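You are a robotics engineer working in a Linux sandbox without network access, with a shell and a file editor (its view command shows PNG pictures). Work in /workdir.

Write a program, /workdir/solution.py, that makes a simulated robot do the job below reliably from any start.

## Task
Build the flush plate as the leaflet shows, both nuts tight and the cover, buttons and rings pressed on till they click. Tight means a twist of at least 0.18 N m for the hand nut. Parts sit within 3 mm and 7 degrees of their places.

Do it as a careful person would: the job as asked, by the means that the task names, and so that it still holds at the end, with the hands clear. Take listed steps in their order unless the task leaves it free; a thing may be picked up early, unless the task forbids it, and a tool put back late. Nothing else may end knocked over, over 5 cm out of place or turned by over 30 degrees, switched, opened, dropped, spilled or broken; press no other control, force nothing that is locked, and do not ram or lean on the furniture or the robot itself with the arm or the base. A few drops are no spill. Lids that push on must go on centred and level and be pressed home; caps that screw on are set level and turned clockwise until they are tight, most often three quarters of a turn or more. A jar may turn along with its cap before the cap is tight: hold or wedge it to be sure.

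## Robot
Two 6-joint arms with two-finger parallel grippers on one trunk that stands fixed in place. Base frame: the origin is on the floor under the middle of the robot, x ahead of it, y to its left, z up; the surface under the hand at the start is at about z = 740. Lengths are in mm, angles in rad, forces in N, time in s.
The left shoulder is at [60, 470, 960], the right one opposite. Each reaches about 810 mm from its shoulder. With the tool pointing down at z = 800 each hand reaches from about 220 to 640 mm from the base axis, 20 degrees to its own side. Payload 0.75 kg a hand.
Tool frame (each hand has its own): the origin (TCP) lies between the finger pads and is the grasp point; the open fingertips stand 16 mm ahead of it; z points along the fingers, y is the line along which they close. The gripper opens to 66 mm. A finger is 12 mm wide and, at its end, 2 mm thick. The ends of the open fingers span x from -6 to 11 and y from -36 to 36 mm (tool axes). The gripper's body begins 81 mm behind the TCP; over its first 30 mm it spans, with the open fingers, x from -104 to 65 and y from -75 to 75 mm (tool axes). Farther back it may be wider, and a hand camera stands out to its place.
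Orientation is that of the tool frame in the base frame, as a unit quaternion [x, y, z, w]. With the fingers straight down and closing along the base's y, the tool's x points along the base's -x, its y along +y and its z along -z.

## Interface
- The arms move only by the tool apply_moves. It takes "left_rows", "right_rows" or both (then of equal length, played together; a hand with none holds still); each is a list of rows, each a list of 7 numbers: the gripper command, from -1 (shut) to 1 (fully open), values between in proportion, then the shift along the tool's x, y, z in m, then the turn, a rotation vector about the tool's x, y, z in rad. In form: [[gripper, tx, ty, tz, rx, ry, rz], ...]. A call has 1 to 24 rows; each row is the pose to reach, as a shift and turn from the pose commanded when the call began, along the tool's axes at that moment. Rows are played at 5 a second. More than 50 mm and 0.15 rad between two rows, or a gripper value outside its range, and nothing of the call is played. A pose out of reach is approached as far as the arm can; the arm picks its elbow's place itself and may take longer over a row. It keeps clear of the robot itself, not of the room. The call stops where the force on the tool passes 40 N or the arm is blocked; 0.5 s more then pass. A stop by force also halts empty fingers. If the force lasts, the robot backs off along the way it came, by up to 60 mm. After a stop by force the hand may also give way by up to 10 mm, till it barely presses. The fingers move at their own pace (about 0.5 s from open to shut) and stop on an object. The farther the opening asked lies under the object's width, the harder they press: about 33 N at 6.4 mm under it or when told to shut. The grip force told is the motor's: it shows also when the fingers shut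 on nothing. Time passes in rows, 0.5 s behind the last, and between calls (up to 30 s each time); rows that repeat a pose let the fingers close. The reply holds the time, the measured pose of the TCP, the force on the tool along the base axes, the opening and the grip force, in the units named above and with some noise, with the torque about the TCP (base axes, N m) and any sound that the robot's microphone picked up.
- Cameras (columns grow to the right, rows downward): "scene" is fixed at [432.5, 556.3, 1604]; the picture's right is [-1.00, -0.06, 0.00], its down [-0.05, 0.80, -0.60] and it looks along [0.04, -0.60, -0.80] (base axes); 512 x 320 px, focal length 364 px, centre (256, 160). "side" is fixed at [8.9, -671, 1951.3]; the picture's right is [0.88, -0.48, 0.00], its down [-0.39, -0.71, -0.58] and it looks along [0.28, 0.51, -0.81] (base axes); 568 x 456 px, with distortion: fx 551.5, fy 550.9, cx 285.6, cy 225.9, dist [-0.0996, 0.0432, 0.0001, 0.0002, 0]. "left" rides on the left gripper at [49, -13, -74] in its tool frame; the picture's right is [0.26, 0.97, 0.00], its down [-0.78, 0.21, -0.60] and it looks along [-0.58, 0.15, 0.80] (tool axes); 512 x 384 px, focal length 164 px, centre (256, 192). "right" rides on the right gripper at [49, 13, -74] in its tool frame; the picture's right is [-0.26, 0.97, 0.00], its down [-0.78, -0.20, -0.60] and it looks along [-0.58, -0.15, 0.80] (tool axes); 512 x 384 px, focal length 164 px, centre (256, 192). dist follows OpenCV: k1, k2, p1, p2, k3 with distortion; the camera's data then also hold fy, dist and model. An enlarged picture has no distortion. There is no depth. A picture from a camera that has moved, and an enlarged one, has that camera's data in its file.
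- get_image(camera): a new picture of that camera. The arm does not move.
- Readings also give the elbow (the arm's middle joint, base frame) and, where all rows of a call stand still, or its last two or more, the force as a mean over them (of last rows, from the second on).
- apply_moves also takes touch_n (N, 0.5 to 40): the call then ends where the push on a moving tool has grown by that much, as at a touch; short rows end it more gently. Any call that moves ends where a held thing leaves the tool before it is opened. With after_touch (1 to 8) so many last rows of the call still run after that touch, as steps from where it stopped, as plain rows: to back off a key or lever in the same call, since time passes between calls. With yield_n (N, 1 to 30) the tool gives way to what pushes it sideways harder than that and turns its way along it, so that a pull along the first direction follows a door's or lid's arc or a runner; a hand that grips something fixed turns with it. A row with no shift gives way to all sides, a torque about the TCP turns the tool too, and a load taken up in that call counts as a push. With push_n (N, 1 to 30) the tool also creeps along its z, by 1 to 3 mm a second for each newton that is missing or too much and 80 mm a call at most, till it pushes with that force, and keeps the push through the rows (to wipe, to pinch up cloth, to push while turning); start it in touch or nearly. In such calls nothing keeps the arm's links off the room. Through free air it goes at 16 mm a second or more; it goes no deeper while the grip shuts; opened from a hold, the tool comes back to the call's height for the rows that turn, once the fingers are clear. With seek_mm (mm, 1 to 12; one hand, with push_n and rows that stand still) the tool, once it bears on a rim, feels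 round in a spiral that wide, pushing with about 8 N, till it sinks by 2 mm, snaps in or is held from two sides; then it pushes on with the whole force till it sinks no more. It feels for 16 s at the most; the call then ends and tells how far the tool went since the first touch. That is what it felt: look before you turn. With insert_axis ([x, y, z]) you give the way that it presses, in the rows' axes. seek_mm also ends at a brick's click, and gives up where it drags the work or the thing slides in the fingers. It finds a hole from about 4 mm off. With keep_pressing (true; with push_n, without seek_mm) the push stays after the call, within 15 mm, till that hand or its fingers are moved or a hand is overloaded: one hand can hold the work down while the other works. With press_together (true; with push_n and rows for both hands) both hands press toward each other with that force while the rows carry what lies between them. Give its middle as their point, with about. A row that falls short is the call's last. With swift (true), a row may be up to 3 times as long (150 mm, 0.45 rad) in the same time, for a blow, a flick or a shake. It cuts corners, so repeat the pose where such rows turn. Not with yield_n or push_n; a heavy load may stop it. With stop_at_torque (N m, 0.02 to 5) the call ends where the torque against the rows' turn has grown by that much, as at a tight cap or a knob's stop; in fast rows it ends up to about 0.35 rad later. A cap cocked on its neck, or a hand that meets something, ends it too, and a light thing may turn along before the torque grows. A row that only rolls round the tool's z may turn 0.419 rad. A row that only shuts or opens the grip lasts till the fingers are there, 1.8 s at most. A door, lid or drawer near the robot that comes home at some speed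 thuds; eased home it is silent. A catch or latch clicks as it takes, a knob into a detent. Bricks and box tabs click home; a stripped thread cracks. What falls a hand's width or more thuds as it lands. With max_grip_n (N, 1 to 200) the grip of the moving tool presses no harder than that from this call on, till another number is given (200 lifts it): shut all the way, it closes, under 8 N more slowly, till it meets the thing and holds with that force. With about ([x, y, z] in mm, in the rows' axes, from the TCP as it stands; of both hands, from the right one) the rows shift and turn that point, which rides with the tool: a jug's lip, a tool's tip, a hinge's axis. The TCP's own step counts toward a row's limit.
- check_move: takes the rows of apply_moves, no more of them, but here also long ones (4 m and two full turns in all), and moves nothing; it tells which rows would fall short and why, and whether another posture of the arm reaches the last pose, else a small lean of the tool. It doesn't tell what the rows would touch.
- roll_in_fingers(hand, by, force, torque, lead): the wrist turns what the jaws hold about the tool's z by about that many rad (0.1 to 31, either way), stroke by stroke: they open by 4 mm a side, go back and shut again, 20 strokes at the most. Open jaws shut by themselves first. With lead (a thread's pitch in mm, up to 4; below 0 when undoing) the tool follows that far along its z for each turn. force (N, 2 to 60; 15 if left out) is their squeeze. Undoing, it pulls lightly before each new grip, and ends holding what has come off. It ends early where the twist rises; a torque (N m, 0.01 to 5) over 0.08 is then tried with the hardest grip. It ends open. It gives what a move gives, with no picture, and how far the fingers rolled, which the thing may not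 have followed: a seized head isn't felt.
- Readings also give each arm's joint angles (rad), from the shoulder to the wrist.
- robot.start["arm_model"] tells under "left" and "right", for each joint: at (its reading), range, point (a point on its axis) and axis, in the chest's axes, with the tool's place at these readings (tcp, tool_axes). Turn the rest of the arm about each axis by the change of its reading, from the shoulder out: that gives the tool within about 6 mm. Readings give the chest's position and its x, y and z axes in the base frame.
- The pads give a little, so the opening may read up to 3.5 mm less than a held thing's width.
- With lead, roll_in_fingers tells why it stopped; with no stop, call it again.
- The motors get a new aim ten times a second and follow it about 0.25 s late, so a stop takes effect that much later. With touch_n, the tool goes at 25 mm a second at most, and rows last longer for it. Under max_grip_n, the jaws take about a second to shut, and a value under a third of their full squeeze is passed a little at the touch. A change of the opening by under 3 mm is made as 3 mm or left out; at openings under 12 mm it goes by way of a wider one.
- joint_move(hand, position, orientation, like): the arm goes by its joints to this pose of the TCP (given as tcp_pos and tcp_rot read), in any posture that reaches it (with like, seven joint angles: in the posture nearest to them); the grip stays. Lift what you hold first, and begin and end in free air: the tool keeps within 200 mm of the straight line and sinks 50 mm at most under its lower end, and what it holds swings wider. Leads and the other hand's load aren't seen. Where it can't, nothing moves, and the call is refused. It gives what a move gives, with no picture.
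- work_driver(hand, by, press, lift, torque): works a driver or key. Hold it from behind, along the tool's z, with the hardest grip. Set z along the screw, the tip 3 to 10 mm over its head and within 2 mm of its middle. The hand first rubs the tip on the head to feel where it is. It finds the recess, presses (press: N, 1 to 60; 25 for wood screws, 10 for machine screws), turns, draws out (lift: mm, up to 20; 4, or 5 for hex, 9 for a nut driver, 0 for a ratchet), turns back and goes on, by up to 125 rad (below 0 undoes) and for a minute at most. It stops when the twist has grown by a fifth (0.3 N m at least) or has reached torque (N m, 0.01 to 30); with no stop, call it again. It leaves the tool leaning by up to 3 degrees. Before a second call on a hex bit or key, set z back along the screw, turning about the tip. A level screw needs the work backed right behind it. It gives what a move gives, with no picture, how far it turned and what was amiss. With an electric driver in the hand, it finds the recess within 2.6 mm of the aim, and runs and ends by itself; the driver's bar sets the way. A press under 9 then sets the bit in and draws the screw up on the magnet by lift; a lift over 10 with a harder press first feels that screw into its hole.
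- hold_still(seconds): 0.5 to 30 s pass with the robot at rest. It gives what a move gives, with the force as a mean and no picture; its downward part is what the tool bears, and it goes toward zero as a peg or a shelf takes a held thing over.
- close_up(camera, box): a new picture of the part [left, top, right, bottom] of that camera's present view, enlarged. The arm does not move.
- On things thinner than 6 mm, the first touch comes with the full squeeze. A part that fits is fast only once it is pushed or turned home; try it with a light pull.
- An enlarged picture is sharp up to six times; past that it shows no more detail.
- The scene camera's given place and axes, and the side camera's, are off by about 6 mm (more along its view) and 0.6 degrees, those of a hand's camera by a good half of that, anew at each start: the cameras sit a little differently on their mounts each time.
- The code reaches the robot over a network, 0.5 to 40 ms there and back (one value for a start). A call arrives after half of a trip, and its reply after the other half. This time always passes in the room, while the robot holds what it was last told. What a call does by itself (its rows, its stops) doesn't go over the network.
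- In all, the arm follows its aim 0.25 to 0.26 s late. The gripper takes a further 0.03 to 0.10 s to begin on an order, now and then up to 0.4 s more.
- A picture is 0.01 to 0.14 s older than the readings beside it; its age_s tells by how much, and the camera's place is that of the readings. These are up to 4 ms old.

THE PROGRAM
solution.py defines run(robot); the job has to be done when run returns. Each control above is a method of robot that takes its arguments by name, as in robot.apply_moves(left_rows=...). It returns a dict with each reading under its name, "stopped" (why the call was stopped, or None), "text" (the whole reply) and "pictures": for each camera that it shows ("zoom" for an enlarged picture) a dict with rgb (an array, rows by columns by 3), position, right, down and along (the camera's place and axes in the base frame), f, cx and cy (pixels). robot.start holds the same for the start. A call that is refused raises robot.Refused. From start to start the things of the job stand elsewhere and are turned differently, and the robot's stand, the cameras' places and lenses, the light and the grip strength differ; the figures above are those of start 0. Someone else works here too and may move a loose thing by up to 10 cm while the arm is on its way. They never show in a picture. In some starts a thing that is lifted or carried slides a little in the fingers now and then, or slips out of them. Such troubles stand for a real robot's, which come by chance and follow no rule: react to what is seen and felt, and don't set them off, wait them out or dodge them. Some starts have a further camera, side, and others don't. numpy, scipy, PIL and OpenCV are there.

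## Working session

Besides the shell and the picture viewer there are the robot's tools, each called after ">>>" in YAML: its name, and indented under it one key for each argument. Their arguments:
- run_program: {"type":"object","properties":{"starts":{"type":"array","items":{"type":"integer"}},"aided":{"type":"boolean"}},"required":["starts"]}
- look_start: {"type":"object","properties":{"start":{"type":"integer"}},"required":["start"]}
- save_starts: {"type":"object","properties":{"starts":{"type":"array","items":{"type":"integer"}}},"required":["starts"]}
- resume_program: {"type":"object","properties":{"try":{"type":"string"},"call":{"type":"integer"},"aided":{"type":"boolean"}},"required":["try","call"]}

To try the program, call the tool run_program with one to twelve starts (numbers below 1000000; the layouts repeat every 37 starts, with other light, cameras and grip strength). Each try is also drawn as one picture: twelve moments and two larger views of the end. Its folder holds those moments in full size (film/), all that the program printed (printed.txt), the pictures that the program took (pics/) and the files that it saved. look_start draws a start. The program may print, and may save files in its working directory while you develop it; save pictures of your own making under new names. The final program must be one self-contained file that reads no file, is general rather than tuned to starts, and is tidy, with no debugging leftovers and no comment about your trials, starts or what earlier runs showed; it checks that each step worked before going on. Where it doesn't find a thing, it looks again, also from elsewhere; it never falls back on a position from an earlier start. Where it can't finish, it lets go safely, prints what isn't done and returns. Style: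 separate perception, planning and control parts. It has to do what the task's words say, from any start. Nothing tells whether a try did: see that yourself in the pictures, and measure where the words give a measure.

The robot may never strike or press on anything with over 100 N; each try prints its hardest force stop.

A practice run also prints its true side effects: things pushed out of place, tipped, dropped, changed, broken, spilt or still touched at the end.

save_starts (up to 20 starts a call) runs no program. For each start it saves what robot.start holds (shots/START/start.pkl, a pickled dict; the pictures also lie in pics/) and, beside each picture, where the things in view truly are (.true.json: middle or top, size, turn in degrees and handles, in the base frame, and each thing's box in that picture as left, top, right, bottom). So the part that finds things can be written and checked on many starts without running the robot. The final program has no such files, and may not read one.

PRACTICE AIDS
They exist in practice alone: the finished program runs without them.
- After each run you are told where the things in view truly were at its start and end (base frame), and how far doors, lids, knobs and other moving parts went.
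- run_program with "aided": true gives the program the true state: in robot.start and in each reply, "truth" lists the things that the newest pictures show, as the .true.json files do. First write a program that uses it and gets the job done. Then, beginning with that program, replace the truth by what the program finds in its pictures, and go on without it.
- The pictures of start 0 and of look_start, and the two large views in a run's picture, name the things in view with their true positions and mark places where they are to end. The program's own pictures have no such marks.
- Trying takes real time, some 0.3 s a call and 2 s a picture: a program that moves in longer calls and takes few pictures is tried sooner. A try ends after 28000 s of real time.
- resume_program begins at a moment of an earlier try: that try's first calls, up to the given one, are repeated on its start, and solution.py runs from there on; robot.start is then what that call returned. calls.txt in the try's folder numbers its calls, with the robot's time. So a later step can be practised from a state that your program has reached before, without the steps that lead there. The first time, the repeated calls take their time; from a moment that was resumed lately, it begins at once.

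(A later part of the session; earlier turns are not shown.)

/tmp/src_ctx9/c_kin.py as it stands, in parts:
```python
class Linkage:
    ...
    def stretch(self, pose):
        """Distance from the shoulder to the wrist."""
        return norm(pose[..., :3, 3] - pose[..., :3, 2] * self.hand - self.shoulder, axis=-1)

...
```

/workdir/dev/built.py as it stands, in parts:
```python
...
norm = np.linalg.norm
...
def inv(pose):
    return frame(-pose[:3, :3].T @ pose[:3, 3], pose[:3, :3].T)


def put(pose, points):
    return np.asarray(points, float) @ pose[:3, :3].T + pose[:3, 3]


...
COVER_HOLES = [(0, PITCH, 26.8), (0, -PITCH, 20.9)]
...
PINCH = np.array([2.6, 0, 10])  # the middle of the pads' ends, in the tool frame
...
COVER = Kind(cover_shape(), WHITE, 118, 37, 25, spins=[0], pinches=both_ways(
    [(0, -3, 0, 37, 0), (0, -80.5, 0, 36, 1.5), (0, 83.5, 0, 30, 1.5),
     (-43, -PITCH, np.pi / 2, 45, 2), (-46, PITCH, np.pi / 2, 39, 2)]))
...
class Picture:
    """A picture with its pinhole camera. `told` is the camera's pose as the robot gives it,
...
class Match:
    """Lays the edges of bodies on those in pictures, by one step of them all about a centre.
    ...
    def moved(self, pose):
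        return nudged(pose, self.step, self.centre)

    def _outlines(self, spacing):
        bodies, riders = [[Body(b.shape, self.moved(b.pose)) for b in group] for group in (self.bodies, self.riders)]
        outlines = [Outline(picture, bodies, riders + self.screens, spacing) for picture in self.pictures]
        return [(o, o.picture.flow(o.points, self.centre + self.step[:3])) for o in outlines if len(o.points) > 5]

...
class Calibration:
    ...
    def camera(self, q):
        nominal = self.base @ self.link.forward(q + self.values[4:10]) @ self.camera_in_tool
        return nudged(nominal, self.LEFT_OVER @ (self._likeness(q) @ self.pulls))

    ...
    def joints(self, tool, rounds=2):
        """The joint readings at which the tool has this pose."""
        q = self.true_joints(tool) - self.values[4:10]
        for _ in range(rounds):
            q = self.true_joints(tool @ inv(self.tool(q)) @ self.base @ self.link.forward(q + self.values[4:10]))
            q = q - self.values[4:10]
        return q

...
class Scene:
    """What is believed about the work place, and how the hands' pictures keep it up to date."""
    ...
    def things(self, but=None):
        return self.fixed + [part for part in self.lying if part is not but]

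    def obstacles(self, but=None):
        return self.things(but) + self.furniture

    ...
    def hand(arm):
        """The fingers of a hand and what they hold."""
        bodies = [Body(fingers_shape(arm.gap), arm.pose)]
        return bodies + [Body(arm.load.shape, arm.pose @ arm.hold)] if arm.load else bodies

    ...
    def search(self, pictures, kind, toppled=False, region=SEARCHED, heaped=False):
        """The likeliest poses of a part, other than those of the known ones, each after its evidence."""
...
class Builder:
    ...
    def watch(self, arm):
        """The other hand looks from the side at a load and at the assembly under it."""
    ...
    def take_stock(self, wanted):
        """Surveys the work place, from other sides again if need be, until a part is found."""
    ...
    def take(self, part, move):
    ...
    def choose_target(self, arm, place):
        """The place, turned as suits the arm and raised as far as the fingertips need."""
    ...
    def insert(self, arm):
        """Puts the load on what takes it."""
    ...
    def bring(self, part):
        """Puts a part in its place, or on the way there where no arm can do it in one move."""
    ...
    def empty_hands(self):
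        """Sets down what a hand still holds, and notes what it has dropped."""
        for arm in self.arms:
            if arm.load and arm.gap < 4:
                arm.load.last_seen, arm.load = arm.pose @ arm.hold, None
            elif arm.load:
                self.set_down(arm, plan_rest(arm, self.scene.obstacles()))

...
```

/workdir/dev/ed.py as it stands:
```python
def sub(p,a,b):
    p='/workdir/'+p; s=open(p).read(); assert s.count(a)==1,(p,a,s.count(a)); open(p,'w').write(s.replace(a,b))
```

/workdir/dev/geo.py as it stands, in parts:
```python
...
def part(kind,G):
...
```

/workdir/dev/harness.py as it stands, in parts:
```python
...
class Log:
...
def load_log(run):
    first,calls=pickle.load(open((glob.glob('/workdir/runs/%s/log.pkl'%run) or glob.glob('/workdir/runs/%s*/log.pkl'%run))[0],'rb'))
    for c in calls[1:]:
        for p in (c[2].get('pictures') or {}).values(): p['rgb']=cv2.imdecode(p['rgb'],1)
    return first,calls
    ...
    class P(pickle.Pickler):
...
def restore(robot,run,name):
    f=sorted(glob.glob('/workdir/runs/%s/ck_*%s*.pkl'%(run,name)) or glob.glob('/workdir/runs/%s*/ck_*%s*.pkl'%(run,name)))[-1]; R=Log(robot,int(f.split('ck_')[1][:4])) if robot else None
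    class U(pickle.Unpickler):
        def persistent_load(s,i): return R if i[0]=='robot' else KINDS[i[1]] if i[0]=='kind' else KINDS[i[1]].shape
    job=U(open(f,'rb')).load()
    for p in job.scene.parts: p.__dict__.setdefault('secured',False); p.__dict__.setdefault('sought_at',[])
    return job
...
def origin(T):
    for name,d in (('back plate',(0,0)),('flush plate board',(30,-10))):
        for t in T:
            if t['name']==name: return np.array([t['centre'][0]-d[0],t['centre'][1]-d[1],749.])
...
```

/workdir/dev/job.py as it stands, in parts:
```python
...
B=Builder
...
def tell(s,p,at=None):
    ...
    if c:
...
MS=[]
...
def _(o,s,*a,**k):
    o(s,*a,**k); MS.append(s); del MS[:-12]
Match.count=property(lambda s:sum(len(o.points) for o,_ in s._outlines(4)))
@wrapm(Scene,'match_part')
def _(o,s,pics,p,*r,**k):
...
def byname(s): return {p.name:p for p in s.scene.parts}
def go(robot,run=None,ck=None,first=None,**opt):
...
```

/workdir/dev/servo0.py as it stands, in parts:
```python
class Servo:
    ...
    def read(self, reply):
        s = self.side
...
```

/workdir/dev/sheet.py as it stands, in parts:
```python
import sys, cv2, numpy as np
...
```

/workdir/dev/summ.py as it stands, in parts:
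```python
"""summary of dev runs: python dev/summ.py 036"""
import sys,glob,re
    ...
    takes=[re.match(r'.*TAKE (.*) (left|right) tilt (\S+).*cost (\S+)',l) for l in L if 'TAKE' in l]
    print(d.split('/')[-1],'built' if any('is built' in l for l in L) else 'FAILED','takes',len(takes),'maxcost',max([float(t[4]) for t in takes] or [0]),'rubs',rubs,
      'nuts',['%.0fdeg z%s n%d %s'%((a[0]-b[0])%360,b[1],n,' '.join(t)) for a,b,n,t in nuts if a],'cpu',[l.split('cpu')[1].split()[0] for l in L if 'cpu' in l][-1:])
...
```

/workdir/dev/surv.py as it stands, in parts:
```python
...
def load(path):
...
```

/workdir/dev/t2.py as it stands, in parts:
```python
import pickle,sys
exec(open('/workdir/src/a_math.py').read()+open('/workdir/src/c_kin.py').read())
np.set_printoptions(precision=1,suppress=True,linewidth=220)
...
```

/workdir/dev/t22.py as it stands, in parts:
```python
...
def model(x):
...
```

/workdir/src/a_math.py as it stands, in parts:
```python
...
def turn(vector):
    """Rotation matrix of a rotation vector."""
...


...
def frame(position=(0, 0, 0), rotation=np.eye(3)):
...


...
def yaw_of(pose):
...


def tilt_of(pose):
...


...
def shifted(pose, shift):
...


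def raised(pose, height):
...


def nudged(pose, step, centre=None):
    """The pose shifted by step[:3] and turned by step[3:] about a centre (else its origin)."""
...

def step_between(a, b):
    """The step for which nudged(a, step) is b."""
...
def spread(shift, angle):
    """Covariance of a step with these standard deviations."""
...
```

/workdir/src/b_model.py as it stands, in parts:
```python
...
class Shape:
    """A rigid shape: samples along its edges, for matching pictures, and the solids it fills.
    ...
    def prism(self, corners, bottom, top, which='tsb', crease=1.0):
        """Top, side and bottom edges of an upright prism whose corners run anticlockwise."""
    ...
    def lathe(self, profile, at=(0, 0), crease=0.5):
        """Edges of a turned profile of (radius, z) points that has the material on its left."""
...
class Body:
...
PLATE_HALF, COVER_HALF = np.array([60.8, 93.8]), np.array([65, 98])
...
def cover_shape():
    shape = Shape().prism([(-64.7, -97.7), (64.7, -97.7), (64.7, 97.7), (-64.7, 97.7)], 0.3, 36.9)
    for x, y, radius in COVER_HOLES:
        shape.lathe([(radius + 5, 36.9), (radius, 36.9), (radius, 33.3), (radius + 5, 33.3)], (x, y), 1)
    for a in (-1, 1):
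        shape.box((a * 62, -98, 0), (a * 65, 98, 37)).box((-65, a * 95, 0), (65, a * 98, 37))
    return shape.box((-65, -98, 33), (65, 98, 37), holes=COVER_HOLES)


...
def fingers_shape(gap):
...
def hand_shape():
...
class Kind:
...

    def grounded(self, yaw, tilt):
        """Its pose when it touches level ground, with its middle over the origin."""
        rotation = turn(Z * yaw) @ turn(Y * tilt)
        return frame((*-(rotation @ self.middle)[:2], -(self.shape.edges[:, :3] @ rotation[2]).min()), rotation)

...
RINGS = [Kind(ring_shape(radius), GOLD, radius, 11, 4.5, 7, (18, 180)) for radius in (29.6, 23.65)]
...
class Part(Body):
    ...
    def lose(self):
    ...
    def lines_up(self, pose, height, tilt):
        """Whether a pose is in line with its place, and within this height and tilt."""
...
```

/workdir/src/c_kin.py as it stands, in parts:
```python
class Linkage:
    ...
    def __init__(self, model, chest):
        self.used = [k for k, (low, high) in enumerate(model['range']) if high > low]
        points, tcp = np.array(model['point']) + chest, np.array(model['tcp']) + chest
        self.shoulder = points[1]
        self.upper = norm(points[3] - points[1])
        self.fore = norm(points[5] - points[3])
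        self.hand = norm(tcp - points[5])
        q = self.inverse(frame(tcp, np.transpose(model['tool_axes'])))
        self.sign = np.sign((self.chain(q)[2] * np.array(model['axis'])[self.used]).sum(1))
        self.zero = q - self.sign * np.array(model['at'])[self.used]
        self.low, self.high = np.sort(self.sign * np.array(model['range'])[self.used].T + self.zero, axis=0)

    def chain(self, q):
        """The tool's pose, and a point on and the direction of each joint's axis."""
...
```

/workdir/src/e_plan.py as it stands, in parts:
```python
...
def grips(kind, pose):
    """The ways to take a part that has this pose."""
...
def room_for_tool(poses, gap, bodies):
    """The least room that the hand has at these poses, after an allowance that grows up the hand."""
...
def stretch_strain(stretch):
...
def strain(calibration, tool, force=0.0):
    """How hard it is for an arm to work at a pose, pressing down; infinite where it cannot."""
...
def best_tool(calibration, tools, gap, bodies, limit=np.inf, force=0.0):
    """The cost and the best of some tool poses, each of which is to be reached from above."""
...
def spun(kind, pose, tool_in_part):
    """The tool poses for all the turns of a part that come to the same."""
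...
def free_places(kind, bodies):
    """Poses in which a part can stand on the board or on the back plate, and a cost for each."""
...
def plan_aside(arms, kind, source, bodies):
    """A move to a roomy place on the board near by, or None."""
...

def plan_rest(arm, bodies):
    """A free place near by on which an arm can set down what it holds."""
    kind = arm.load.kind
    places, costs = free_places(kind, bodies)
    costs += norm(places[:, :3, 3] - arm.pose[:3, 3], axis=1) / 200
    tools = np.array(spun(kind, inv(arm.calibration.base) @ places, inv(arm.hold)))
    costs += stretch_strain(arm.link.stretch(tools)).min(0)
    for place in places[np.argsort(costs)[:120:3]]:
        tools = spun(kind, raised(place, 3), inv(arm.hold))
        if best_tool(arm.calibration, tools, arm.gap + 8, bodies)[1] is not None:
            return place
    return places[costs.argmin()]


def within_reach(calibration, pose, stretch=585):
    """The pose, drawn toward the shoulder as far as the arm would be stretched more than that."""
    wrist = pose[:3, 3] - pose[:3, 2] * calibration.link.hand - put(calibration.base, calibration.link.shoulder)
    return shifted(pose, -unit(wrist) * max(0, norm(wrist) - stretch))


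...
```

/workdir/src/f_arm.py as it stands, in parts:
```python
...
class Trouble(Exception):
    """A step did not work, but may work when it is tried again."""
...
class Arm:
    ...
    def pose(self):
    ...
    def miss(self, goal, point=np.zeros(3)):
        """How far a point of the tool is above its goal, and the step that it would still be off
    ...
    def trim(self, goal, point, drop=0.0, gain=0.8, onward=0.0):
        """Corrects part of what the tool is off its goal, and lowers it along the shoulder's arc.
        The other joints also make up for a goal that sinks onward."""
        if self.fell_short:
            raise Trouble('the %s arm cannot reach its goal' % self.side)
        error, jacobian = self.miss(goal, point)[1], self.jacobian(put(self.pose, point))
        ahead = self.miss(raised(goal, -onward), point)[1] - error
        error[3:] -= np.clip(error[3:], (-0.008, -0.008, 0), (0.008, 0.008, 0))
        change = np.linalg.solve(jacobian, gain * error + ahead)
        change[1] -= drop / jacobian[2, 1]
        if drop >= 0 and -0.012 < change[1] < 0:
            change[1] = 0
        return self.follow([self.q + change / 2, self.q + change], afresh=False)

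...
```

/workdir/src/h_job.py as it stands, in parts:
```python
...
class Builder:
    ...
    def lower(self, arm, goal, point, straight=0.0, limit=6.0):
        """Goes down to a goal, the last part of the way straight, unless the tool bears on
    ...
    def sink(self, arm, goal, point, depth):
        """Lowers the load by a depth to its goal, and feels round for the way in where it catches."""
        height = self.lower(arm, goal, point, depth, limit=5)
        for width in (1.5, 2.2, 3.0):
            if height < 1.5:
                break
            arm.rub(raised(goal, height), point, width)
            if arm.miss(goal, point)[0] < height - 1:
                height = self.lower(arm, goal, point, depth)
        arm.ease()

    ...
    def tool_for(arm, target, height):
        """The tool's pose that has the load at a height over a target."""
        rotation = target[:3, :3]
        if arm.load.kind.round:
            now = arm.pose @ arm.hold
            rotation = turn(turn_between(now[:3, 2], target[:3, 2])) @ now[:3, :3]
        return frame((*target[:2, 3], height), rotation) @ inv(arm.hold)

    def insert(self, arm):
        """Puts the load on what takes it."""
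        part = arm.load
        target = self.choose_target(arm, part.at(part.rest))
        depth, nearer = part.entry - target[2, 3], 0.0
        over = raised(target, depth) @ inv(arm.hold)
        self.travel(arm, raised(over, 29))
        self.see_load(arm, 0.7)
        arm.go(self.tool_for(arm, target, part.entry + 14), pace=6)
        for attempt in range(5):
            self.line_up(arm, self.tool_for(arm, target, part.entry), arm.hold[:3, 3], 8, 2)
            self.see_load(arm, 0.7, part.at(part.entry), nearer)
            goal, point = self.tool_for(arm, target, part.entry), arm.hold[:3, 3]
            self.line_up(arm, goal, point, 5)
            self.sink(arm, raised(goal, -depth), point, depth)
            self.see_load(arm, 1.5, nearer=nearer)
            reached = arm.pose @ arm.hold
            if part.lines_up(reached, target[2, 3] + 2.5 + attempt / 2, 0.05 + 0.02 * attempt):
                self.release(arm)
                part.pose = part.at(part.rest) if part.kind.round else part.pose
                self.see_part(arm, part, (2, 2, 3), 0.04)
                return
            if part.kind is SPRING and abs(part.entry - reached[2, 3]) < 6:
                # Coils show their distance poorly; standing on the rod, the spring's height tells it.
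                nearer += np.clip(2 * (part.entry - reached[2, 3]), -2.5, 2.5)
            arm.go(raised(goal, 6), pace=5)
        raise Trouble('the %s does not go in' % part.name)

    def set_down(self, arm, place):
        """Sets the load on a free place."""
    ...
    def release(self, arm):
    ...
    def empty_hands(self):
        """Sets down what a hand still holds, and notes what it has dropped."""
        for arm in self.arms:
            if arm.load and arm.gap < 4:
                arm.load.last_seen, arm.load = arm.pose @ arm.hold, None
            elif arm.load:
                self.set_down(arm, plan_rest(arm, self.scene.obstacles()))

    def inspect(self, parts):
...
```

View /tmp/s.jpg

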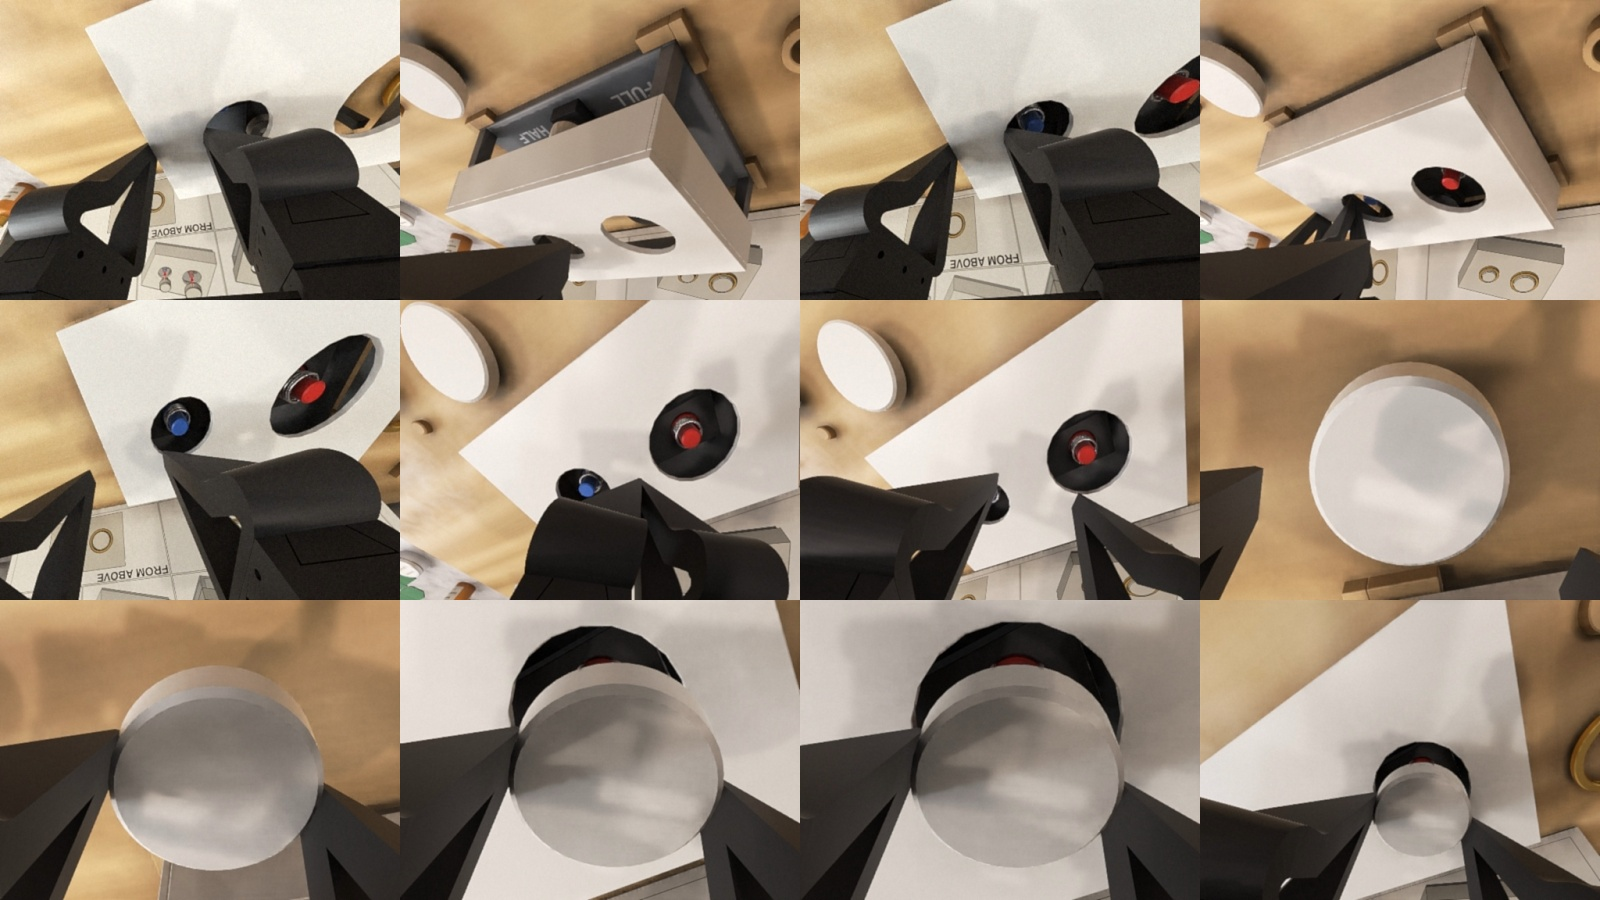

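```bash
cd /workdir/dev; ls -t t*.py | head -8; cat $(ls -t t*.py | head -1); echo ------; cat t28.py
```

```text
t38.py
t37.py
t36.py
t35.py
t34.py
t33.py
t32.py
t31.py
from harness import *
D=pickle.load(open('/tmp/watch.pkl','rb')); S=Scene()
for p in S.parts[:7]: p.pose,p.seated=p.seat,True
def shape(d,dz0,dz1,dr,t):
    x,y=65-d,98-d
    sh=Shape().prism([(-x,-y),(x,-y),(x,y),(-x,y)],dz0,37-dz1)
    for a,b,r in COVER_HOLES: sh.lathe([(r+5,37-dz1),(r+dr,37-dz1),(r+dr,t),(r+5,t)],(a,b),1)
    sh.solids=COVER.shape.solids
    return sh
for par in ((0,0,0,0,33),(.25,.25,.25,0,33),(.4,.3,.3,0,33.3),(.3,.3,.3,0.2,33.5),(.5,0,0,0,33),(0,.4,.4,0,33),(.5,.5,.5,0,33.5),(.4,.4,0,0,33.5)):
    sh=shape(*par); E=[]
    for run,L in D.items():
        for o in L[:2]:
            p=o['pics'][1]; scr=[Body(fingers_shape(g),P) for g,P in o['hand']]+[Body(hand_shape(),o['hand'][0][1])]
            m=Match([p],[Body(sh,o['cover'])],spread(3,.01),Z*30,S.things()+scr); E.append(np.r_[put(m.moved(o['cover']),Z*18.5)-o['true'],m.share])
    print(par,np.mean(E,0),np.std(E,0))
------
from harness import *
first,calls=pickle.load(open('/workdir/runs/%s/log.pkl'%sys.argv[1],'rb'))
for n in range(int(sys.argv[2]),int(sys.argv[3])+1):
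    c=calls[n-first]; r=c[2]
    if c[0]!='apply_moves': print(n,c[0],[(t['centre'],t['tilt']) for t in r.get('truth',[]) if t['name']==sys.argv[4]]); continue
    side='left' if 'left_rows' in c[1] else 'right'
    print(n,side,len(c[1][side+'_rows']),'g%.2f'%c[1][side+'_rows'][-1][0],r[side+'_tcp_pos'],np.round(r[side+'_joint angles'],2),r[side+'_finger_gap'],r[side+'_grip_force'],r[side+'_force'],(r.get('stopped') or '')[:60],r.get('heard'),[(t['centre'],t['tilt']) for t in r.get('truth',[]) if t['name']==sys.argv[4]])
```

```bash
cd /workdir/dev; cat > t39.py <<'EOF'
from harness import *
D=pickle.load(open('/tmp/watch.pkl','rb')); S=Scene()
for p in S.parts[:7]: p.pose,p.seated=p.seat,True
def shape(dt,top,dw,bot,dr):
    sq=lambda d:[(-65+d,-98+d),(65-d,-98+d),(65-d,98-d),(-65+d,98-d)]
    sh=Shape().prism(sq(dt),0,top,'t').prism(sq(dw),bot,top,'sb')
    for a,b,r in COVER_HOLES: sh.lathe([(r+5,top),(r+dr,top),(r+dr,33.3),(r+5,33.3)],(a,b),1)
    sh.solids=COVER.shape.solids
    return sh
TOP=[]
for d in sorted(glob.glob('/workdir/runs/04[34]_*')):
    run=d.split('/')[-1]
    if not glob.glob(d+'/ck_*small_trim*'): continue
    first,calls=load_log(run)
    for ck,name in (('fit_small_trim',10),('fit_large_trim',9)):
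        s=restore(None,run,ck); n=int(sorted(glob.glob(d+'/ck_*%s*'%ck))[-1].split('ck_')[1][:4]); side=calls[n][1]['camera']; a=[a for a in s.arms if a.side==side][0]
        pics=[Picture(calls[n-1][2]['pictures'][side]),Picture(calls[n][2]['pictures']['zoom'])]
        for p in pics: p.pose=a.calibration.camera(a.q); p.screens=s.scene.hand(a)
        TOP.append((s.scene,pics,name))
for par in ((0,37,0,0,0),(.3,36.9,.3,.3,0),(0,37,.5,.3,0),(0,37,.8,.5,0),(.15,37,.5,.5,0),(.15,37,.5,.5,.2),(.3,36.9,.3,.3,.2),(.3,36.9,.3,.3,-.2)):
    sh=shape(*par); E=[]; F=[]
    for run,L in D.items():
        for o in L[:2]:
            p=o['pics'][1]; scr=[Body(fingers_shape(g),P) for g,P in o['hand']]+[Body(hand_shape(),o['hand'][0][1])]
            m=Match([p],[Body(sh,o['cover'])],spread(3,.01),Z*30,S.things()+scr); E.append(np.r_[put(m.moved(o['cover']),Z*18.5)-o['true'],m.share])
    for sc,pics,k in TOP:
        cov=Body(sh,sc.parts[7].pose); others=[p for p in sc.parts[8:] if p.pose is not None]
        m=Match(pics,[cov],spread(2,.01),Z*46,[],others); P=m.moved(sc.parts[k].pose)
        m2=Match(pics[1:],[Body(sc.parts[k].shape,P)],spread((1,1,1.5),(.02,.02,0)),P[:3,3],[Body(b.shape,m.moved(b.pose)) for b in [cov]+others if b is not sc.parts[k]])
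        F.append(np.r_[(inv(m.moved(np.eye(4)))@m2.moved(P))[:3,3]-sc.parts[k].seat[:3,3],m.share])
    print(par,'side',np.mean(E,0),np.std(E,0),'ring',np.mean(F[::2],0),np.std(F[::2],0),'button',np.mean(F[1::2],0))
EOF
PYTHONPATH=$PYTHONPATH:. python t39.py
```

```text
(0, 37, 0, 0, 0) side [ 1.48 -1.08 -0.7   0.79] [0.67 0.58 0.4  0.05] ring [ 0.33 -0.14 -0.28  0.95] [0.2  0.28 0.31 0.05] button [ 0.25  0.02 -0.35  0.81]
(0.3, 36.9, 0.3, 0.3, 0) side [0.16 0.08 0.15 0.84] [0.48 0.51 0.36 0.04] ring [ 0.55 -0.34 -0.73  0.95] [0.23 0.38 0.3  0.04] button [ 0.44  0.12 -1.08  0.82]
(0, 37, 0.5, 0.3, 0) side [-0.36  0.47  0.37  0.85] [0.46 0.45 0.34 0.03] ring [ 0.39 -0.14 -0.34  0.94] [0.31 0.38 0.34 0.05] button [ 0.29  0.06 -0.37  0.81]
(0, 37, 0.8, 0.5, 0) side [-0.63  0.47  0.46  0.82] [0.49 0.66 0.37 0.04] ring [ 0.39 -0.14 -0.34  0.94] [0.31 0.38 0.34 0.05] button [ 0.29  0.06 -0.37  0.81]
(0.15, 37, 0.5, 0.5, 0) side [-0.61  0.71  0.5   0.85] [0.45 0.45 0.35 0.03] ring [ 0.49 -0.21 -0.47  0.94] [0.32 0.38 0.32 0.05] button [ 0.37  0.1  -0.66  0.82]
(0.15, 37, 0.5, 0.5, 0.2) side [-0.63  0.72  0.52  0.84] [0.46 0.45 0.35 0.04] ring [ 0.47 -0.16 -0.58  0.94] [0.34 0.4  0.25 0.05] button [ 0.28  0.06 -0.78  0.83]
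(0.3, 36.9, 0.3, 0.3, 0.2) side [0.16 0.09 0.15 0.83] [0.51 0.5  0.38 0.05] ring [ 0.53 -0.28 -0.84  0.94] [0.26 0.41 0.24 0.05] button [ 0.36  0.11 -1.12  0.82]
(0.3, 36.9, 0.3, 0.3, -0.2) side [0.2  0.08 0.12 0.83] [0.44 0.5  0.34 0.03] ring [ 0.59 -0.35 -0.76  0.93] [0.33 0.38 0.49 0.05] button [ 0.58  0.16 -0.98  0.79]
```

```bash
cd /workdir/dev; cat > /tmp/e2.py <<'EOF'
from ed import sub
sub('src/b_model.py','''    shape = Shape().prism([(-64.7, -97.7), (64.7, -97.7), (64.7, 97.7), (-64.7, 97.7)], 0.3, 36.9)
    for x, y, radius in COVER_HOLES:
        shape.lathe([(radius + 5, 36.9), (radius, 36.9), (radius, 33.3), (radius + 5, 33.3)], (x, y), 1)
''','''    corners = np.array([(-1, -1), (1, -1), (1, 1), (-1, 1)])
    shape = Shape().prism(corners * COVER_HALF, 0, 37, 't').prism(corners * (COVER_HALF - 0.35), 0.3, 37, 'sb')
    for x, y, radius in COVER_HOLES:
        shape.lathe([(radius + 5, 37), (radius, 37), (radius, 33.3), (radius + 5, 33.3)], (x, y), 1)
''')
sub('src/b_model.py','''    def grounded(self, yaw, tilt):
        """Its pose when it touches level ground, with its middle over the origin."""
        rotation = turn(Z * yaw) @ turn(Y * tilt)
''','''    def grounded(self, yaw, tilt, hinge=Y):
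        """Its pose when it touches level ground, with its middle over the origin."""
        rotation = turn(Z * yaw) @ turn(hinge * tilt)
''')
s=open('/workdir/src/e_plan.py').read()
a=s.index('def plan_rest'); b=s.index('def within_reach')
s=s[:a]+'''def plan_rest(arm, bodies):
    """A free place near by on which an arm can set down what it holds, as level as its hold allows."""
    kind, hinge = arm.load.kind, arm.hold[1, :3]
    places, crowding = free_places(kind, bodies)
    for height, lean in [(3, 0)] + [(8, lean) for lean in (0, 20, -20, 45, -45, 70, -70, 90, -90, 135, -135, 180)]:
        tools = np.array(spun(kind, places, raised(kind.grounded(0, np.radians(lean), hinge), height) @ inv(arm.hold)))
        costs = stretch_strain(arm.link.stretch(inv(arm.calibration.base) @ tools)).min(0)
        for k in np.argsort(costs + crowding + norm(places[:, :3, 3] - arm.pose[:3, 3], axis=1) / 200)[:120:3]:
            tool = best_tool(arm.calibration, tools[:, k], arm.gap + 8, bodies)[1]
            if tool is not None:
                return raised(tool @ arm.hold, -height)
    return None


'''+s[b:]
open('/workdir/src/e_plan.py','w').write(s)
sub('src/h_job.py','''                self.set_down(arm, plan_rest(arm, self.scene.obstacles()))
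''','''                place = plan_rest(arm, self.scene.obstacles())
                if place is None:
                    self.release(arm).lose()
                else:
                    self.set_down(arm, place)
''') if 0 else None
sub('src/c_kin.py','''        self.low, self.high = np.sort(self.sign * np.array(model['range'])[self.used].T + self.zero, axis=0)
''','''        self.low, self.high = np.sort(self.sign * np.array(model['range'])[self.used].T + self.zero, axis=0)
        self.low[2] = 0.12  # the elbow stays bent upward
''')
sub('src/f_arm.py','''        if self.fell_short:
            raise Trouble('the %s arm cannot reach its goal' % self.side)
        error, jacobian = self.miss(goal, point)[1], self.jacobian(put(self.pose, point))
''','''        error, jacobian = self.miss(goal, point)[1], self.jacobian(put(self.pose, point))
        posture = self.calibration.joints(goal, 1)
        if self.fell_short or norm(error[:3]) > 30 or ((posture < self.link.low) | (posture > self.link.high)).any():
            raise Trouble('the %s arm cannot reach its goal' % self.side)
''')
sub('src/h_job.py','''        """The tool's pose that has the load at a height over a target."""
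''','''        """The pose of a tool, which is near to it already, that has the load at a height over a target."""
''')
sub('src/h_job.py','''        return frame((*target[:2, 3], height), rotation) @ inv(arm.hold)
''','''        tool = frame((*target[:2, 3], height), rotation) @ inv(arm.hold)
        if norm(step_between(arm.pose, tool)[3:]) > 0.17:
            raise Trouble('the %s has turned in the fingers' % arm.load.name)
        return tool
''')
sub('src/h_job.py','''        """Lowers the load by a depth to its goal, and feels round for the way in where it catches."""
        height = self.lower(arm, goal, point, depth, limit=5)
        for width in (1.5, 2.2, 3.0):
            if height < 1.5:
                break
''','''        """Lowers the load by a depth to its goal, and feels round for the way in where it catches.
        A ring can catch too near to its goal for the height to tell."""
        height = self.lower(arm, goal, point, depth, limit=5)
        for k, width in enumerate((1.5, 2.2, 3.0)):
            if height < 1.5 and (k or arm.load.kind not in RINGS):
                break
''')
sub('src/h_job.py','''            if part.lines_up(reached, target[2, 3] + 2.5 + attempt / 2, 0.05 + 0.02 * attempt):
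''','''            tilt = 0.15 if part.kind in RINGS else 0.05 + 0.02 * attempt
            if part.lines_up(reached, target[2, 3] + 2.5 + attempt / 2, tilt):
''')
sub('src/e_plan.py','''                return raised(tool @ arm.hold, -height)
    return None
''','''                return raised(tool @ arm.hold, -height)
    return places[crowding.argmin()]
''')
sub('dev/job.py',"Match.count=property(lambda s:sum(len(o.points) for o,_ in s._outlines(4)))\n","")
sub('dev/job.py',"o(s,*a,**k); MS.append(s); del MS[:-12]","o(s,*a,**k); MS.append(s); del MS[:-12]; s.count=0")
sub('dev/summ.py',"    print(d.split","    takes=[t for t in takes if t]\n    print(d.split")
EOF
PYTHONPATH=$PYTHONPATH:. python /tmp/e2.py && cd .. && python dev/build.py && awk 'length>120{print FILENAME":"FNR": "length}' src/*.py; python dev/summ.py 044 | tail -8
python - <<'EOF'
import glob,re
for f in sorted(glob.glob('/workdir/runs/04[134]*/o.txt')):
    first=False
    for l in open(f):
        if 'TAKE' in l: first=True; name=l.split('TAKE')[1].split('tilt')[0]
        m=re.search(r'held \[([^\]]*)\]',l)
        if m:
            v=[float(x) for x in m[1].split()]
            if abs(v[4])>(170 if first else 80): print(f.split('/')[-2],name,'first' if first else 'later',v)
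            first=False
EOF
```

```text
         STOP stopped in row 8 (left hand): the force on the tool passed its limit at 40 N (the readings are from after the stop); the c
      While clearing up: the left arm did not get through: stopped in row 8 (left hand): the force on the tool passed its limit at 40 N 
044_start49 FAILED takes 3 maxcost 0.7 rubs 0 nuts ['28deg z18. n22 0.27/-0.37 0.27/-0.28'] cpu ['40']
      TypeError: 'NoneType' object is not subscriptable
044_start53 built takes 16 maxcost 3.3 rubs 1 nuts ['33deg z18. n25 0.81/-0.18 0.27/-0.26', '31deg z18. n13 2.70/-0.25 0.14/-0.37'] cpu ['114']
      Trying again: the cover plate slipped out of the fingers.
044_start54 built takes 12 maxcost 2.1 rubs 13 nuts ['33deg z18. n27 1.08/-0.37 0.00/-0.36', '32deg z18. n13 2.83/-0.23 0.27/-0.24'] cpu ['87']
044_start55 built takes 12 maxcost 1.6 rubs 15 nuts ['30deg z18. n30 0.27/-0.37 0.41/-0.29', '30deg z18. n17 1.62/-0.25 0.14/-0.41'] cpu ['87']
041_start43  cross brace left  later [2.12, 1.09, -5.52, 4.31, -326.03, 21.8]
041_start45  small trim ring right  later [-0.54, 0.01, -0.16, -5.6, 106.42, 3.38]
043_start50  large trim ring left  later [-0.19, 0.01, -0.3, 0.48, 84.97, -0.25]
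043_start52  cross brace left  later [0.48, 0.03, -0.1, 7.37, -190.32, 3.72]
043_start52  red push rod left  later [0.19, -0.13, -0.36, -1.71, -92.48, 0.32]
043_start52  small trim ring right  later [-0.41, 0.02, -0.4, 15.06, 113.12, -5.55]
044_start38  large trim ring left  later [-0.33, 0.03, -0.1, 12.52, 82.55, -2.16]
044_start40  large trim ring left  later [-0.3, 0.01, -0.0, -2.08, 82.47, 1.12]
044_start41  small flush button left  later [0.8, 0.06, -0.27, 12.4, -171.88, -3.46]
044_start48  small flush button left  later [0.24, 0.01, -0.01, 1.2, -90.13, -0.23]
044_start48  small flush button left  later [0.32, 0.06, 0.03, -2.54, -88.57, -0.06]
044_start48  small trim ring left  later [0.42, 0.02, 0.07, 6.67, -330.67, 2.16]
044_start48  small trim ring left  later [-1.79, 0.13, -0.37, 29.76, -529.19, 35.61]
044_start53  large trim ring left  later [0.31, 0.02, -0.42, 3.79, -127.84, -1.94]
```

```bash
cd /workdir/dev; cat > t40.py <<'EOF'
from harness import *
for run,ck in (('044_start48','fit_small_trim'),('044_start53','fit_cover')):
  s=restore(None,run,ck)
  for a in s.arms:
    a.link.low[2]=.12
    for p in [s.scene.parts[k] for k in (0,1,3,5,7,8,11)]:
        out=[]
        for piv in (0,.5,-.5,1.2,-1.2,3):
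            g=grips(p.kind,np.eye(4))[5]; a.load,a.gap=p,g.width-1; a.hold=nudged(inv(g.tool),np.r_[0,0,0,0,piv,0],PINCH)
            t=time.process_time(); pl=plan_rest(a,s.scene.obstacles(p))
            try: T=s.choose_target(a,pl); r='%.0f/%.0f'%(np.degrees(tilt_of(pl)),T[2,3]-pl[2,3])
            except Trouble: r='X'
            out.append('%s(%.0fs)'%(r,time.process_time()-t))
        print(run[-2:],a.side,p.name,*out)
EOF
PYTHONPATH=$PYTHONPATH:. python t40.py
cat > /workdir/solution.py <<'EOF'
import sys,os; sys.path.insert(0,'/workdir/dev')
from job import *
import job
rng=np.random.default_rng(1)
OFF=[np.zeros(3)]
lower0=B.lower
def lower(s,a,g,pt,*r,**k):
    if a.load and k.get('limit')==5 and g[2,3]>35: g=shifted(g,OFF[0]); OFF[0]=np.zeros(3)
    return lower0(s,a,g,pt,*r,**k)
B.lower=lower
def first(s):
    for a in s.arms: a.link.low[2]=.12
    p=byname(s)['small trim ring']
    for k in range(7):
        t=k*2.4; OFF[0]=np.array([np.cos(t),np.sin(t),0])*2.5; print('TRIAL',k,OFF[0])
        try:
            s.empty_hands()
            if p.pose is None: s.take_stock(p)
            s.bring(p); print('RESULT',p.in_place,p.pose[:3,3],tilt_of(p.pose))
            m=plan_aside(s.arms,p.kind,p.pose,s.scene.obstacles(p))
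            if m: s.take(p,m); s.set_down(m.arm,m.place)
            else: print('no aside')
        except Trouble as e: print('Trouble',e)
def run(robot):
    go(robot,run='044_start48',ck='fit_small_trim',first=first)
EOF
```

```text
48 left cross brace 0/0(2s) 0/-0(2s) 0/0(2s) 45/0(2s) 20/-0(2s) 135/0(2s)
48 left far hand nut 0/0(1s) 0/-0(1s) 0/0(1s) 45/0(1s) 20/0(4s) 135/0(1s)
48 left red push rod 0/0(1s) 0/0(1s) 0/0(1s) 45/0(1s) 0/0(1s) 135/0(1s)
48 left spring on the red rod 0/0(1s) 0/0(1s) 0/0(1s) 45/-0(1s) 20/0(4s) 135/0(1s)
48 left cover plate 0/0(6s) 0/-0(6s) 0/0(6s) 45/0(6s) 0/5(6s) 135/5(5s)
48 left large flush button 0/0(1s) 0/0(1s) 0/0(1s) 45/0(1s) 20/0(4s) 135/0(1s)
48 left small trim ring 0/0(1s) 0/0(1s) 0/0(1s) 45/0(1s) 20/0(4s) 135/0(1s)
48 right cross brace 0/0(2s) 0/0(2s) 0/0(2s) 45/0(2s) 20/-0(2s) 135/0(2s)
48 right far hand nut 0/0(1s) 0/-0(1s) 0/0(1s) 45/0(1s) 0/0(1s) 135/0(1s)
48 right red push rod 0/0(1s) 0/0(1s) 0/0(1s) 45/-0(1s) 0/0(1s) 135/0(1s)
48 right spring on the red rod 0/0(1s) 0/0(1s) 0/0(1s) 45/-0(1s) 0/3(2s) 135/2(1s)
48 right cover plate 0/0(6s) 0/-0(6s) 0/0(6s) 45/0(6s) 20/0(6s) 135/0(6s)
48 right large flush button 0/0(1s) 0/0(1s) 0/0(1s) 45/0(1s) 0/2(1s) 135/0(1s)
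48 right small trim ring 0/0(1s) 0/0(1s) 0/0(1s) 45/0(1s) 0/0(2s) 135/0(1s)
53 left cross brace 0/0(2s) 0/0(2s) 0/0(2s) 45/0(2s) 0/0(2s) 135/0(2s)
53 left far hand nut 0/0(1s) 0/-0(1s) 0/0(1s) 45/0(1s) 0/0(1s) 135/0(1s)
53 left red push rod 0/0(1s) 0/0(1s) 0/0(1s) 45/-0(1s) 0/0(1s) 135/0(1s)
53 left spring on the red rod 0/0(1s) 0/0(1s) 0/0(1s) 45/-0(1s) 0/0(1s) 135/0(1s)
53 left cover plate 0/0(6s) 0/-0(6s) 0/0(6s) 45/0(6s) 0/5(6s) 135/0(6s)
53 left large flush button 0/0(1s) 0/0(1s) 0/0(1s) 45/-0(1s) 0/0(1s) 135/0(1s)
53 left small trim ring 0/0(1s) 0/0(1s) 0/0(1s) 45/0(1s) 0/0(1s) 135/0(1s)
53 right cross brace 0/0(2s) 0/0(2s) 0/0(2s) 45/0(2s) 0/-0(2s) 135/0(2s)
53 right far hand nut 0/0(1s) 0/-0(1s) 0/0(1s) 45/5(1s) 0/0(1s) 135/0(1s)
53 right red push rod 0/0(1s) 0/0(1s) 0/0(1s) 45/3(1s) 0/0(1s) 135/0(1s)
53 right spring on the red rod 0/0(1s) 0/0(1s) 0/0(1s) 45/5(1s) 0/0(1s) 135/0(1s)
53 right cover plate X(6s) X(6s) X(6s) 45/3(6s) 20/8(6s) 135/0(6s)
53 right large flush button 0/0(1s) 0/0(1s) 0/0(1s) 45/0(1s) 0/0(1s) 135/0(1s)
53 right small trim ring 0/0(1s) 0/0(1s) 0/0(1s) 45/0(1s) 0/0(1s) 135/0(1s)
```

>>> resume_program:
  try: "044_start48"
  call: 729
  aided: true

```text
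start 48: the program ran to its end; ended at 1460 s after 426 calls; force stops 0; side effects: none; picture: runs/045_start48/film.png
truly, at the start (base frame, mm): cross brace middle [557.0, 305.0, 764.0], turned -90.0 degrees; red push rod middle [465.0, 279.0, 766.0], turned 2.0 degrees; return spring middle [480.0, 377.0, 756.0], turned -104.0 degrees; blue push rod middle [407.0, 316.0, 766.0], turned -49.0 degrees; return spring middle [330.0, 90.0, 756.0], turned -14.0 degrees; hand nut middle [440.0, 359.0, 757.0], turned 14.0 degrees; large flush button middle [315.0, -7.0, 761.0], turned 167.0 degrees; hand nut middle [343.0, 358.0, 757.0], turned -46.0 degrees; small flush button middle [289.0, -90.0, 761.0], turned -101.0 degrees; cover plate middle [446.0, -169.0, 767.0], turned -90.0 degrees; large trim ring middle [467.0, 230.0, 754.0], turned -90.0 degrees; small trim ring middle [291.0, -226.0, 754.0], turned 82.0 degrees; flush plate leaflet middle [584.0, -5.0, 897.0], turned -90.0 degrees; back plate middle [422.0, 65.0, 769.0], turned -90.0 degrees; flush plate board middle [452.0, 55.0, 749.0], turned -90.0 degrees; guest soap middle [335.0, -330.0, 751.0], turned -90.0 degrees
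truly, at the end (base frame, mm): cross brace middle [423.0, 65.0, 762.0], turned -90.0 degrees; red push rod middle [423.0, 107.0, 774.0], turned -31.0 degrees; return spring middle [422.0, 22.0, 774.0], turned -145.0 degrees; blue push rod middle [423.0, 22.0, 774.0], turned -42.0 degrees; return spring middle [423.0, 107.0, 774.0], turned -2.0 degrees; hand nut middle [465.0, 65.0, 775.0], turned -92.0 degrees; large flush button middle [423.0, 107.0, 793.0], turned 157.0 degrees; hand nut middle [381.0, 64.0, 775.0], turned -135.0 degrees; small flush button middle [423.0, 22.0, 793.0], turned -64.0 degrees; cover plate middle [423.0, 65.0, 777.0], turned -90.0 degrees; large trim ring middle [423.0, 107.0, 796.0], turned -66.0 degrees; small trim ring middle [423.0, 23.0, 796.0], turned 131.0 degrees; guest soap middle [335.0, -330.0, 751.0], turned -90.0 degrees; green guest tray left front ear middle [322.0, -458.0, 741.0], turned to -0.0 degrees (shut 90.0, open 0.0); green guest tray left inner wall middle [398.0, -412.0, 741.0], turned to -0.0 degrees (shut 90.0, open 0.0); lip balm tin middle [418.0, -330.0, 750.0], turned -90.0 degrees
truly, parts that move: green guest tray left inner wall turns from 90 (shut) to 0 (open) degrees: -0 at the start, -0 to -0 on the way, -0 at the end; green guest tray left front ear turns from 90 (shut) to 0 (open) degrees: -0 at the start, -0 to -0 on the way, -0 at the end; green guest tray left wall top turns from 90 (shut) to 0 (open) degrees: -0 at the start, -0 to -0 on the way, -0 at the end
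The flush plate is built.;  calls 1155 MB 324
```

```bash
cd /workdir; grep -v "locate\| up " runs/045_start48/o.txt | sed 's/share \([0-9.]*\) n [0-9]*/\1/; s/  */ /g' | awk '/TRIAL/{p=1} p{print} /RESULT/{p=0} /Trouble|no aside/&&!p{print}' | grep -v "truth small trim ring \[ *-[0-9][0-9]" | cut -c1-150 | grep -v "held.* [2-9][0-9]\.[0-9]* *\] axis" | head -120
```

```text
TRIAL 0 [2.5 0. 0. ]
[729] TAKE small trim ring right tilt 15 w 47.3 cost 0.9 from [-131.35 -290.42 -0.39] to [ -0. -42. 44.]
[733] part small trim ring [ 1.01 -1.03 -1.56 -1.83 3.08 0. ] 0.86 [-130.36 -291.46 -1.95]
[739] low 3 h 0.3 [-1.1 -2.05 0. 7.44 -0.14 -4.24] Fz 3.8
[754] low 2 h 9.3 [-0.79 -3.08 0. -2.02 -4.68 -2.69] Fz 6.6
 rub 1.5 h -8.0 Fz 0.3
[755] low 0 h 1.3 [ 1.51 3.14 0. 9.12 -9.35 3.18] Fz 0.3
[769] low 4 h 1.1 [-0.27 -0.47 0. 0.88 -6.22 2.45] Fz 5.4
 rub 1.5 h -2.0 Fz 2.1
[770] low 0 h -1.0 [-0.33 -0.18 0. -4.14 -4.3 1.58] Fz 2.1
[777] part small trim ring [ 0.34 0.37 -0.5 -2.83 4.29 0. ] 0.86 [ 0.32 -41.65 41.5 ]
 truth small trim ring [ 1. -43. 48.] yaw 128.0 tilt 0 [42. 53.]
RESULT True [ 0.32 -41.65 41.5 ] 0.005139787249363153
no aside
TRIAL 1 [-1.84 1.69 0. ]
 LOSE small trim ring
Trouble no hand can take the small trim ring as it seems to lie
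TRIAL 2 [ 0.22 -2.49 0. ]
[777] SURVEY 0
 search SMALL_RING 3.4s 0.11 [139 215 1] t0 | 0.10 [-25 153 -1] t0 | 0.07 [141 271 0] t0
 search SMALL_RING 2.7s 0.11 [139 215 1] t0 | 0.10 [-25 153 -1] t0 | 0.07 [141 271 0] t0
 search SMALL_RING toppled 19.7s 0.16 [ -5 -36 49] t4 | 0.13 [ -7 -36 50] t12 | 0.12 [ -6 -36 48] t9
[826] CLOSER [ 0.32 -41.65 20. ] 58.65
 search SMALL_RING 0.3s 0.36 [ -1 -41 45] t1
 search SMALL_RING toppled 1.9s 0.40 [ 0 -42 58] t179 | 0.25 [ -2 -39 50] t11 | 0.25 [ -1 -41 51] t28
 LOSE small trim ring
Trouble no hand can take the small trim ring as it seems to lie
TRIAL 3 [1.52 1.98 0. ]
[835] SURVEY 0
 search SMALL_RING 3.4s 0.11 [188 246 0] t0 | 0.10 [-25 152 -1] t0 | 0.10 [139 216 0] t0
 search SMALL_RING 2.7s 0.11 [188 246 0] t0 | 0.10 [-25 152 -1] t0 | 0.10 [139 216 0] t0
 search SMALL_RING toppled 20.6s 0.15 [ -5 -36 49] t4 | 0.14 [ -5 -36 50] t9 | 0.14 [ -6 -36 49] t9
[884] CLOSER [ 0. -42.23 20. ] 58.65
 search SMALL_RING 0.3s 0.30 [ -1 -41 46] t1
 search SMALL_RING toppled 1.7s 0.39 [ 0 -42 57] t179 | 0.28 [ 0 -42 47] t8 | 0.27 [ -2 -39 49] t10
 LOSE small trim ring
Trouble no hand can take the small trim ring as it seems to lie
TRIAL 4 [-2.46 -0.44 0. ]
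[894] SURVEY 0
 search SMALL_RING 3.5s 0.09 [187 243 0] t0 | 0.09 [-25 152 -1] t0 | 0.09 [139 215 1] t0
 search SMALL_RING 2.8s 0.09 [187 243 0] t0 | 0.09 [-25 152 -1] t0 | 0.09 [139 215 1] t0
 search SMALL_RING toppled 20.3s 0.15 [ -5 -36 49] t4 | 0.14 [ -6 -36 50] t12 | 0.14 [ -5 -36 50] t9
[943] CLOSER [ -0.11 -42.14 20. ] 58.65
 search SMALL_RING 0.3s 0.33 [ -1 -41 45] t1
 search SMALL_RING toppled 1.8s 0.41 [ 0 -42 57] t179 | 0.31 [ 0 -43 47] t9 | 0.26 [ -2 -39 49] t11
 LOSE small trim ring
Trouble no hand can take the small trim ring as it seems to lie
TRIAL 5 [ 2.11 -1.34 0. ]
[953] SURVEY 0
 search SMALL_RING 3.4s 0.12 [189 237 0] t0 | 0.10 [-25 155 0] t0 | 0.09 [139 215 1] t0
 search SMALL_RING 2.5s 0.12 [189 237 0] t0 | 0.10 [-25 155 0] t0 | 0.09 [139 215 1] t0
 search SMALL_RING toppled 20.1s 0.16 [ -4 -36 49] t4 | 0.15 [ -4 -36 49] t5 | 0.14 [ -6 -37 49] t6
[1002] CLOSER [ -0.17 -42.09 20. ] 58.65
 search SMALL_RING 0.3s 0.31 [ -1 -41 45] t0
 search SMALL_RING toppled 1.7s 0.43 [ -1 -41 45] t5 | 0.41 [ 0 -42 57] t179 | 0.27 [ -2 -43 48] t14
 LOSE small trim ring
Trouble no hand can take the small trim ring as it seems to lie
TRIAL 6 [-0.65 2.41 0. ]
[1012] SURVEY 0
 search SMALL_RING 3.1s 0.11 [188 245 0] t0 | 0.10 [139 216 1] t0 | 0.10 [-25 154 -1] t0
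 search SMALL_RING 2.4s 0.11 [188 245 0] t0 | 0.10 [139 216 1] t0 | 0.10 [-25 154 -1] t0
 search SMALL_RING toppled 20.7s 0.16 [ -5 -36 49] t3 | 0.15 [ -6 -36 49] t12 | 0.13 [ -4 -36 50] t11
[1061] CLOSER [ -0.19 -42.05 20. ] 58.65
 search SMALL_RING 0.3s 0.33 [ -1 -41 45] t1
 search SMALL_RING toppled 1.8s 0.40 [ 0 -42 57] t179 | 0.26 [ 0 -43 48] t9 | 0.25 [ 0 -43 50] t10
 LOSE small trim ring
Trouble no hand can take the small trim ring as it seems to lie
[1071] INSPECT
[1071] CLOSER [ 0. 0. 25.] 65
 evidence BRACE [0. 0. 8.] -1.00 [0. 0. 8.]
 evidence NUT [42. 0. 18.] -1.00 [42. 0. 18.]
 evidence NUT [-42. 0. 18.] -1.00 [-42. 0. 18.]
 evidence RED_ROD [ 0. 42. 8.] -1.00 [ 0. 42. 8.]
 evidence BLUE_ROD [ 0. -42. 8.] -1.00 [ 0. -42. 8.]
 evidence SPRING [ 0. 42. 18.] -1.00 [ 0. 42. 18.]
 evidence SPRING [ 0. -42. 18.] -1.00 [ 0. -42. 18.]
[1080] FIT small trim ring cpu 205 07:34:22 clock None
[1080] SURVEY 0
 search SMALL_RING 3.1s 0.12 [139 217 0] t0 | 0.09 [186 243 0] t0 | 0.09 [-25 153 -1] t0
 search SMALL_RING 2.5s 0.12 [139 217 0] t0 | 0.09 [186 243 0] t0 | 0.09 [-25 153 -1] t0
 search SMALL_RING toppled 21.1s 0.16 [ -5 -36 49] t3 | 0.14 [ -6 -36 49] t15 | 0.13 [ -6 -36 49] t8
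[1129] CLOSER [ -0.18 -42.02 20. ] 58.65
 search SMALL_RING 0.3s 0.35 [ -1 -41 45] t1
 search SMALL_RING toppled 1.8s 0.43 [ -1 -41 45] t5 | 0.41 [ 0 -42 57] t179 | 0.25 [ 0 -42 49] t10
[1139] PRESS small trim ring
 HEARD 'snap'
[1154] part small trim ring [ 0.3 0.23 -2.11 -9.06 -14.19 -0. ] 0.82 [ 0.21 -41.87 40.32]
 truth small trim ring [ 1. -42. 47.] yaw 131.0 tilt 0 [41. 52.]
The flush plate is built.
```

```bash
cd /workdir/dev; cat > /tmp/t.py <<'EOF'
from harness import *
s=restore(None,'044_start53','fit_cover'); a=s.arms[1]; p=s.scene.parts[7]
g=grips(p.kind,np.eye(4))[5]; a.load,a.gap=p,g.width-1; a.hold=inv(g.tool)
bodies=s.scene.obstacles(p)
pl=plan_rest(a,bodies); print(pl[:3,3],np.degrees(yaw_of(pl)),np.degrees(tilt_of(pl)),p.pose[:3,3])
for h in (0,3,8):
    t=raised(pl,h)@inv(a.hold); print(strain(a.calibration,t),room_for_tool([t],a.gap+8,bodies),room_for_tool([t],a.gap+8,s.scene.obstacles()))
EOF
PYTHONPATH=$PYTHONPATH:. python /tmp/t.py
```

```text
[   8.  -216.    -0.3] 0.0 0.0 [  24.03 -234.26    0.4 ]
0.045693298992575765 24.253236993751024 -2.9522685910119275
0.04529467315316345 27.253236993751024 -3.0958486464308335
0.04464772642256755 32.253236993751024 -3.025003165432423
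```

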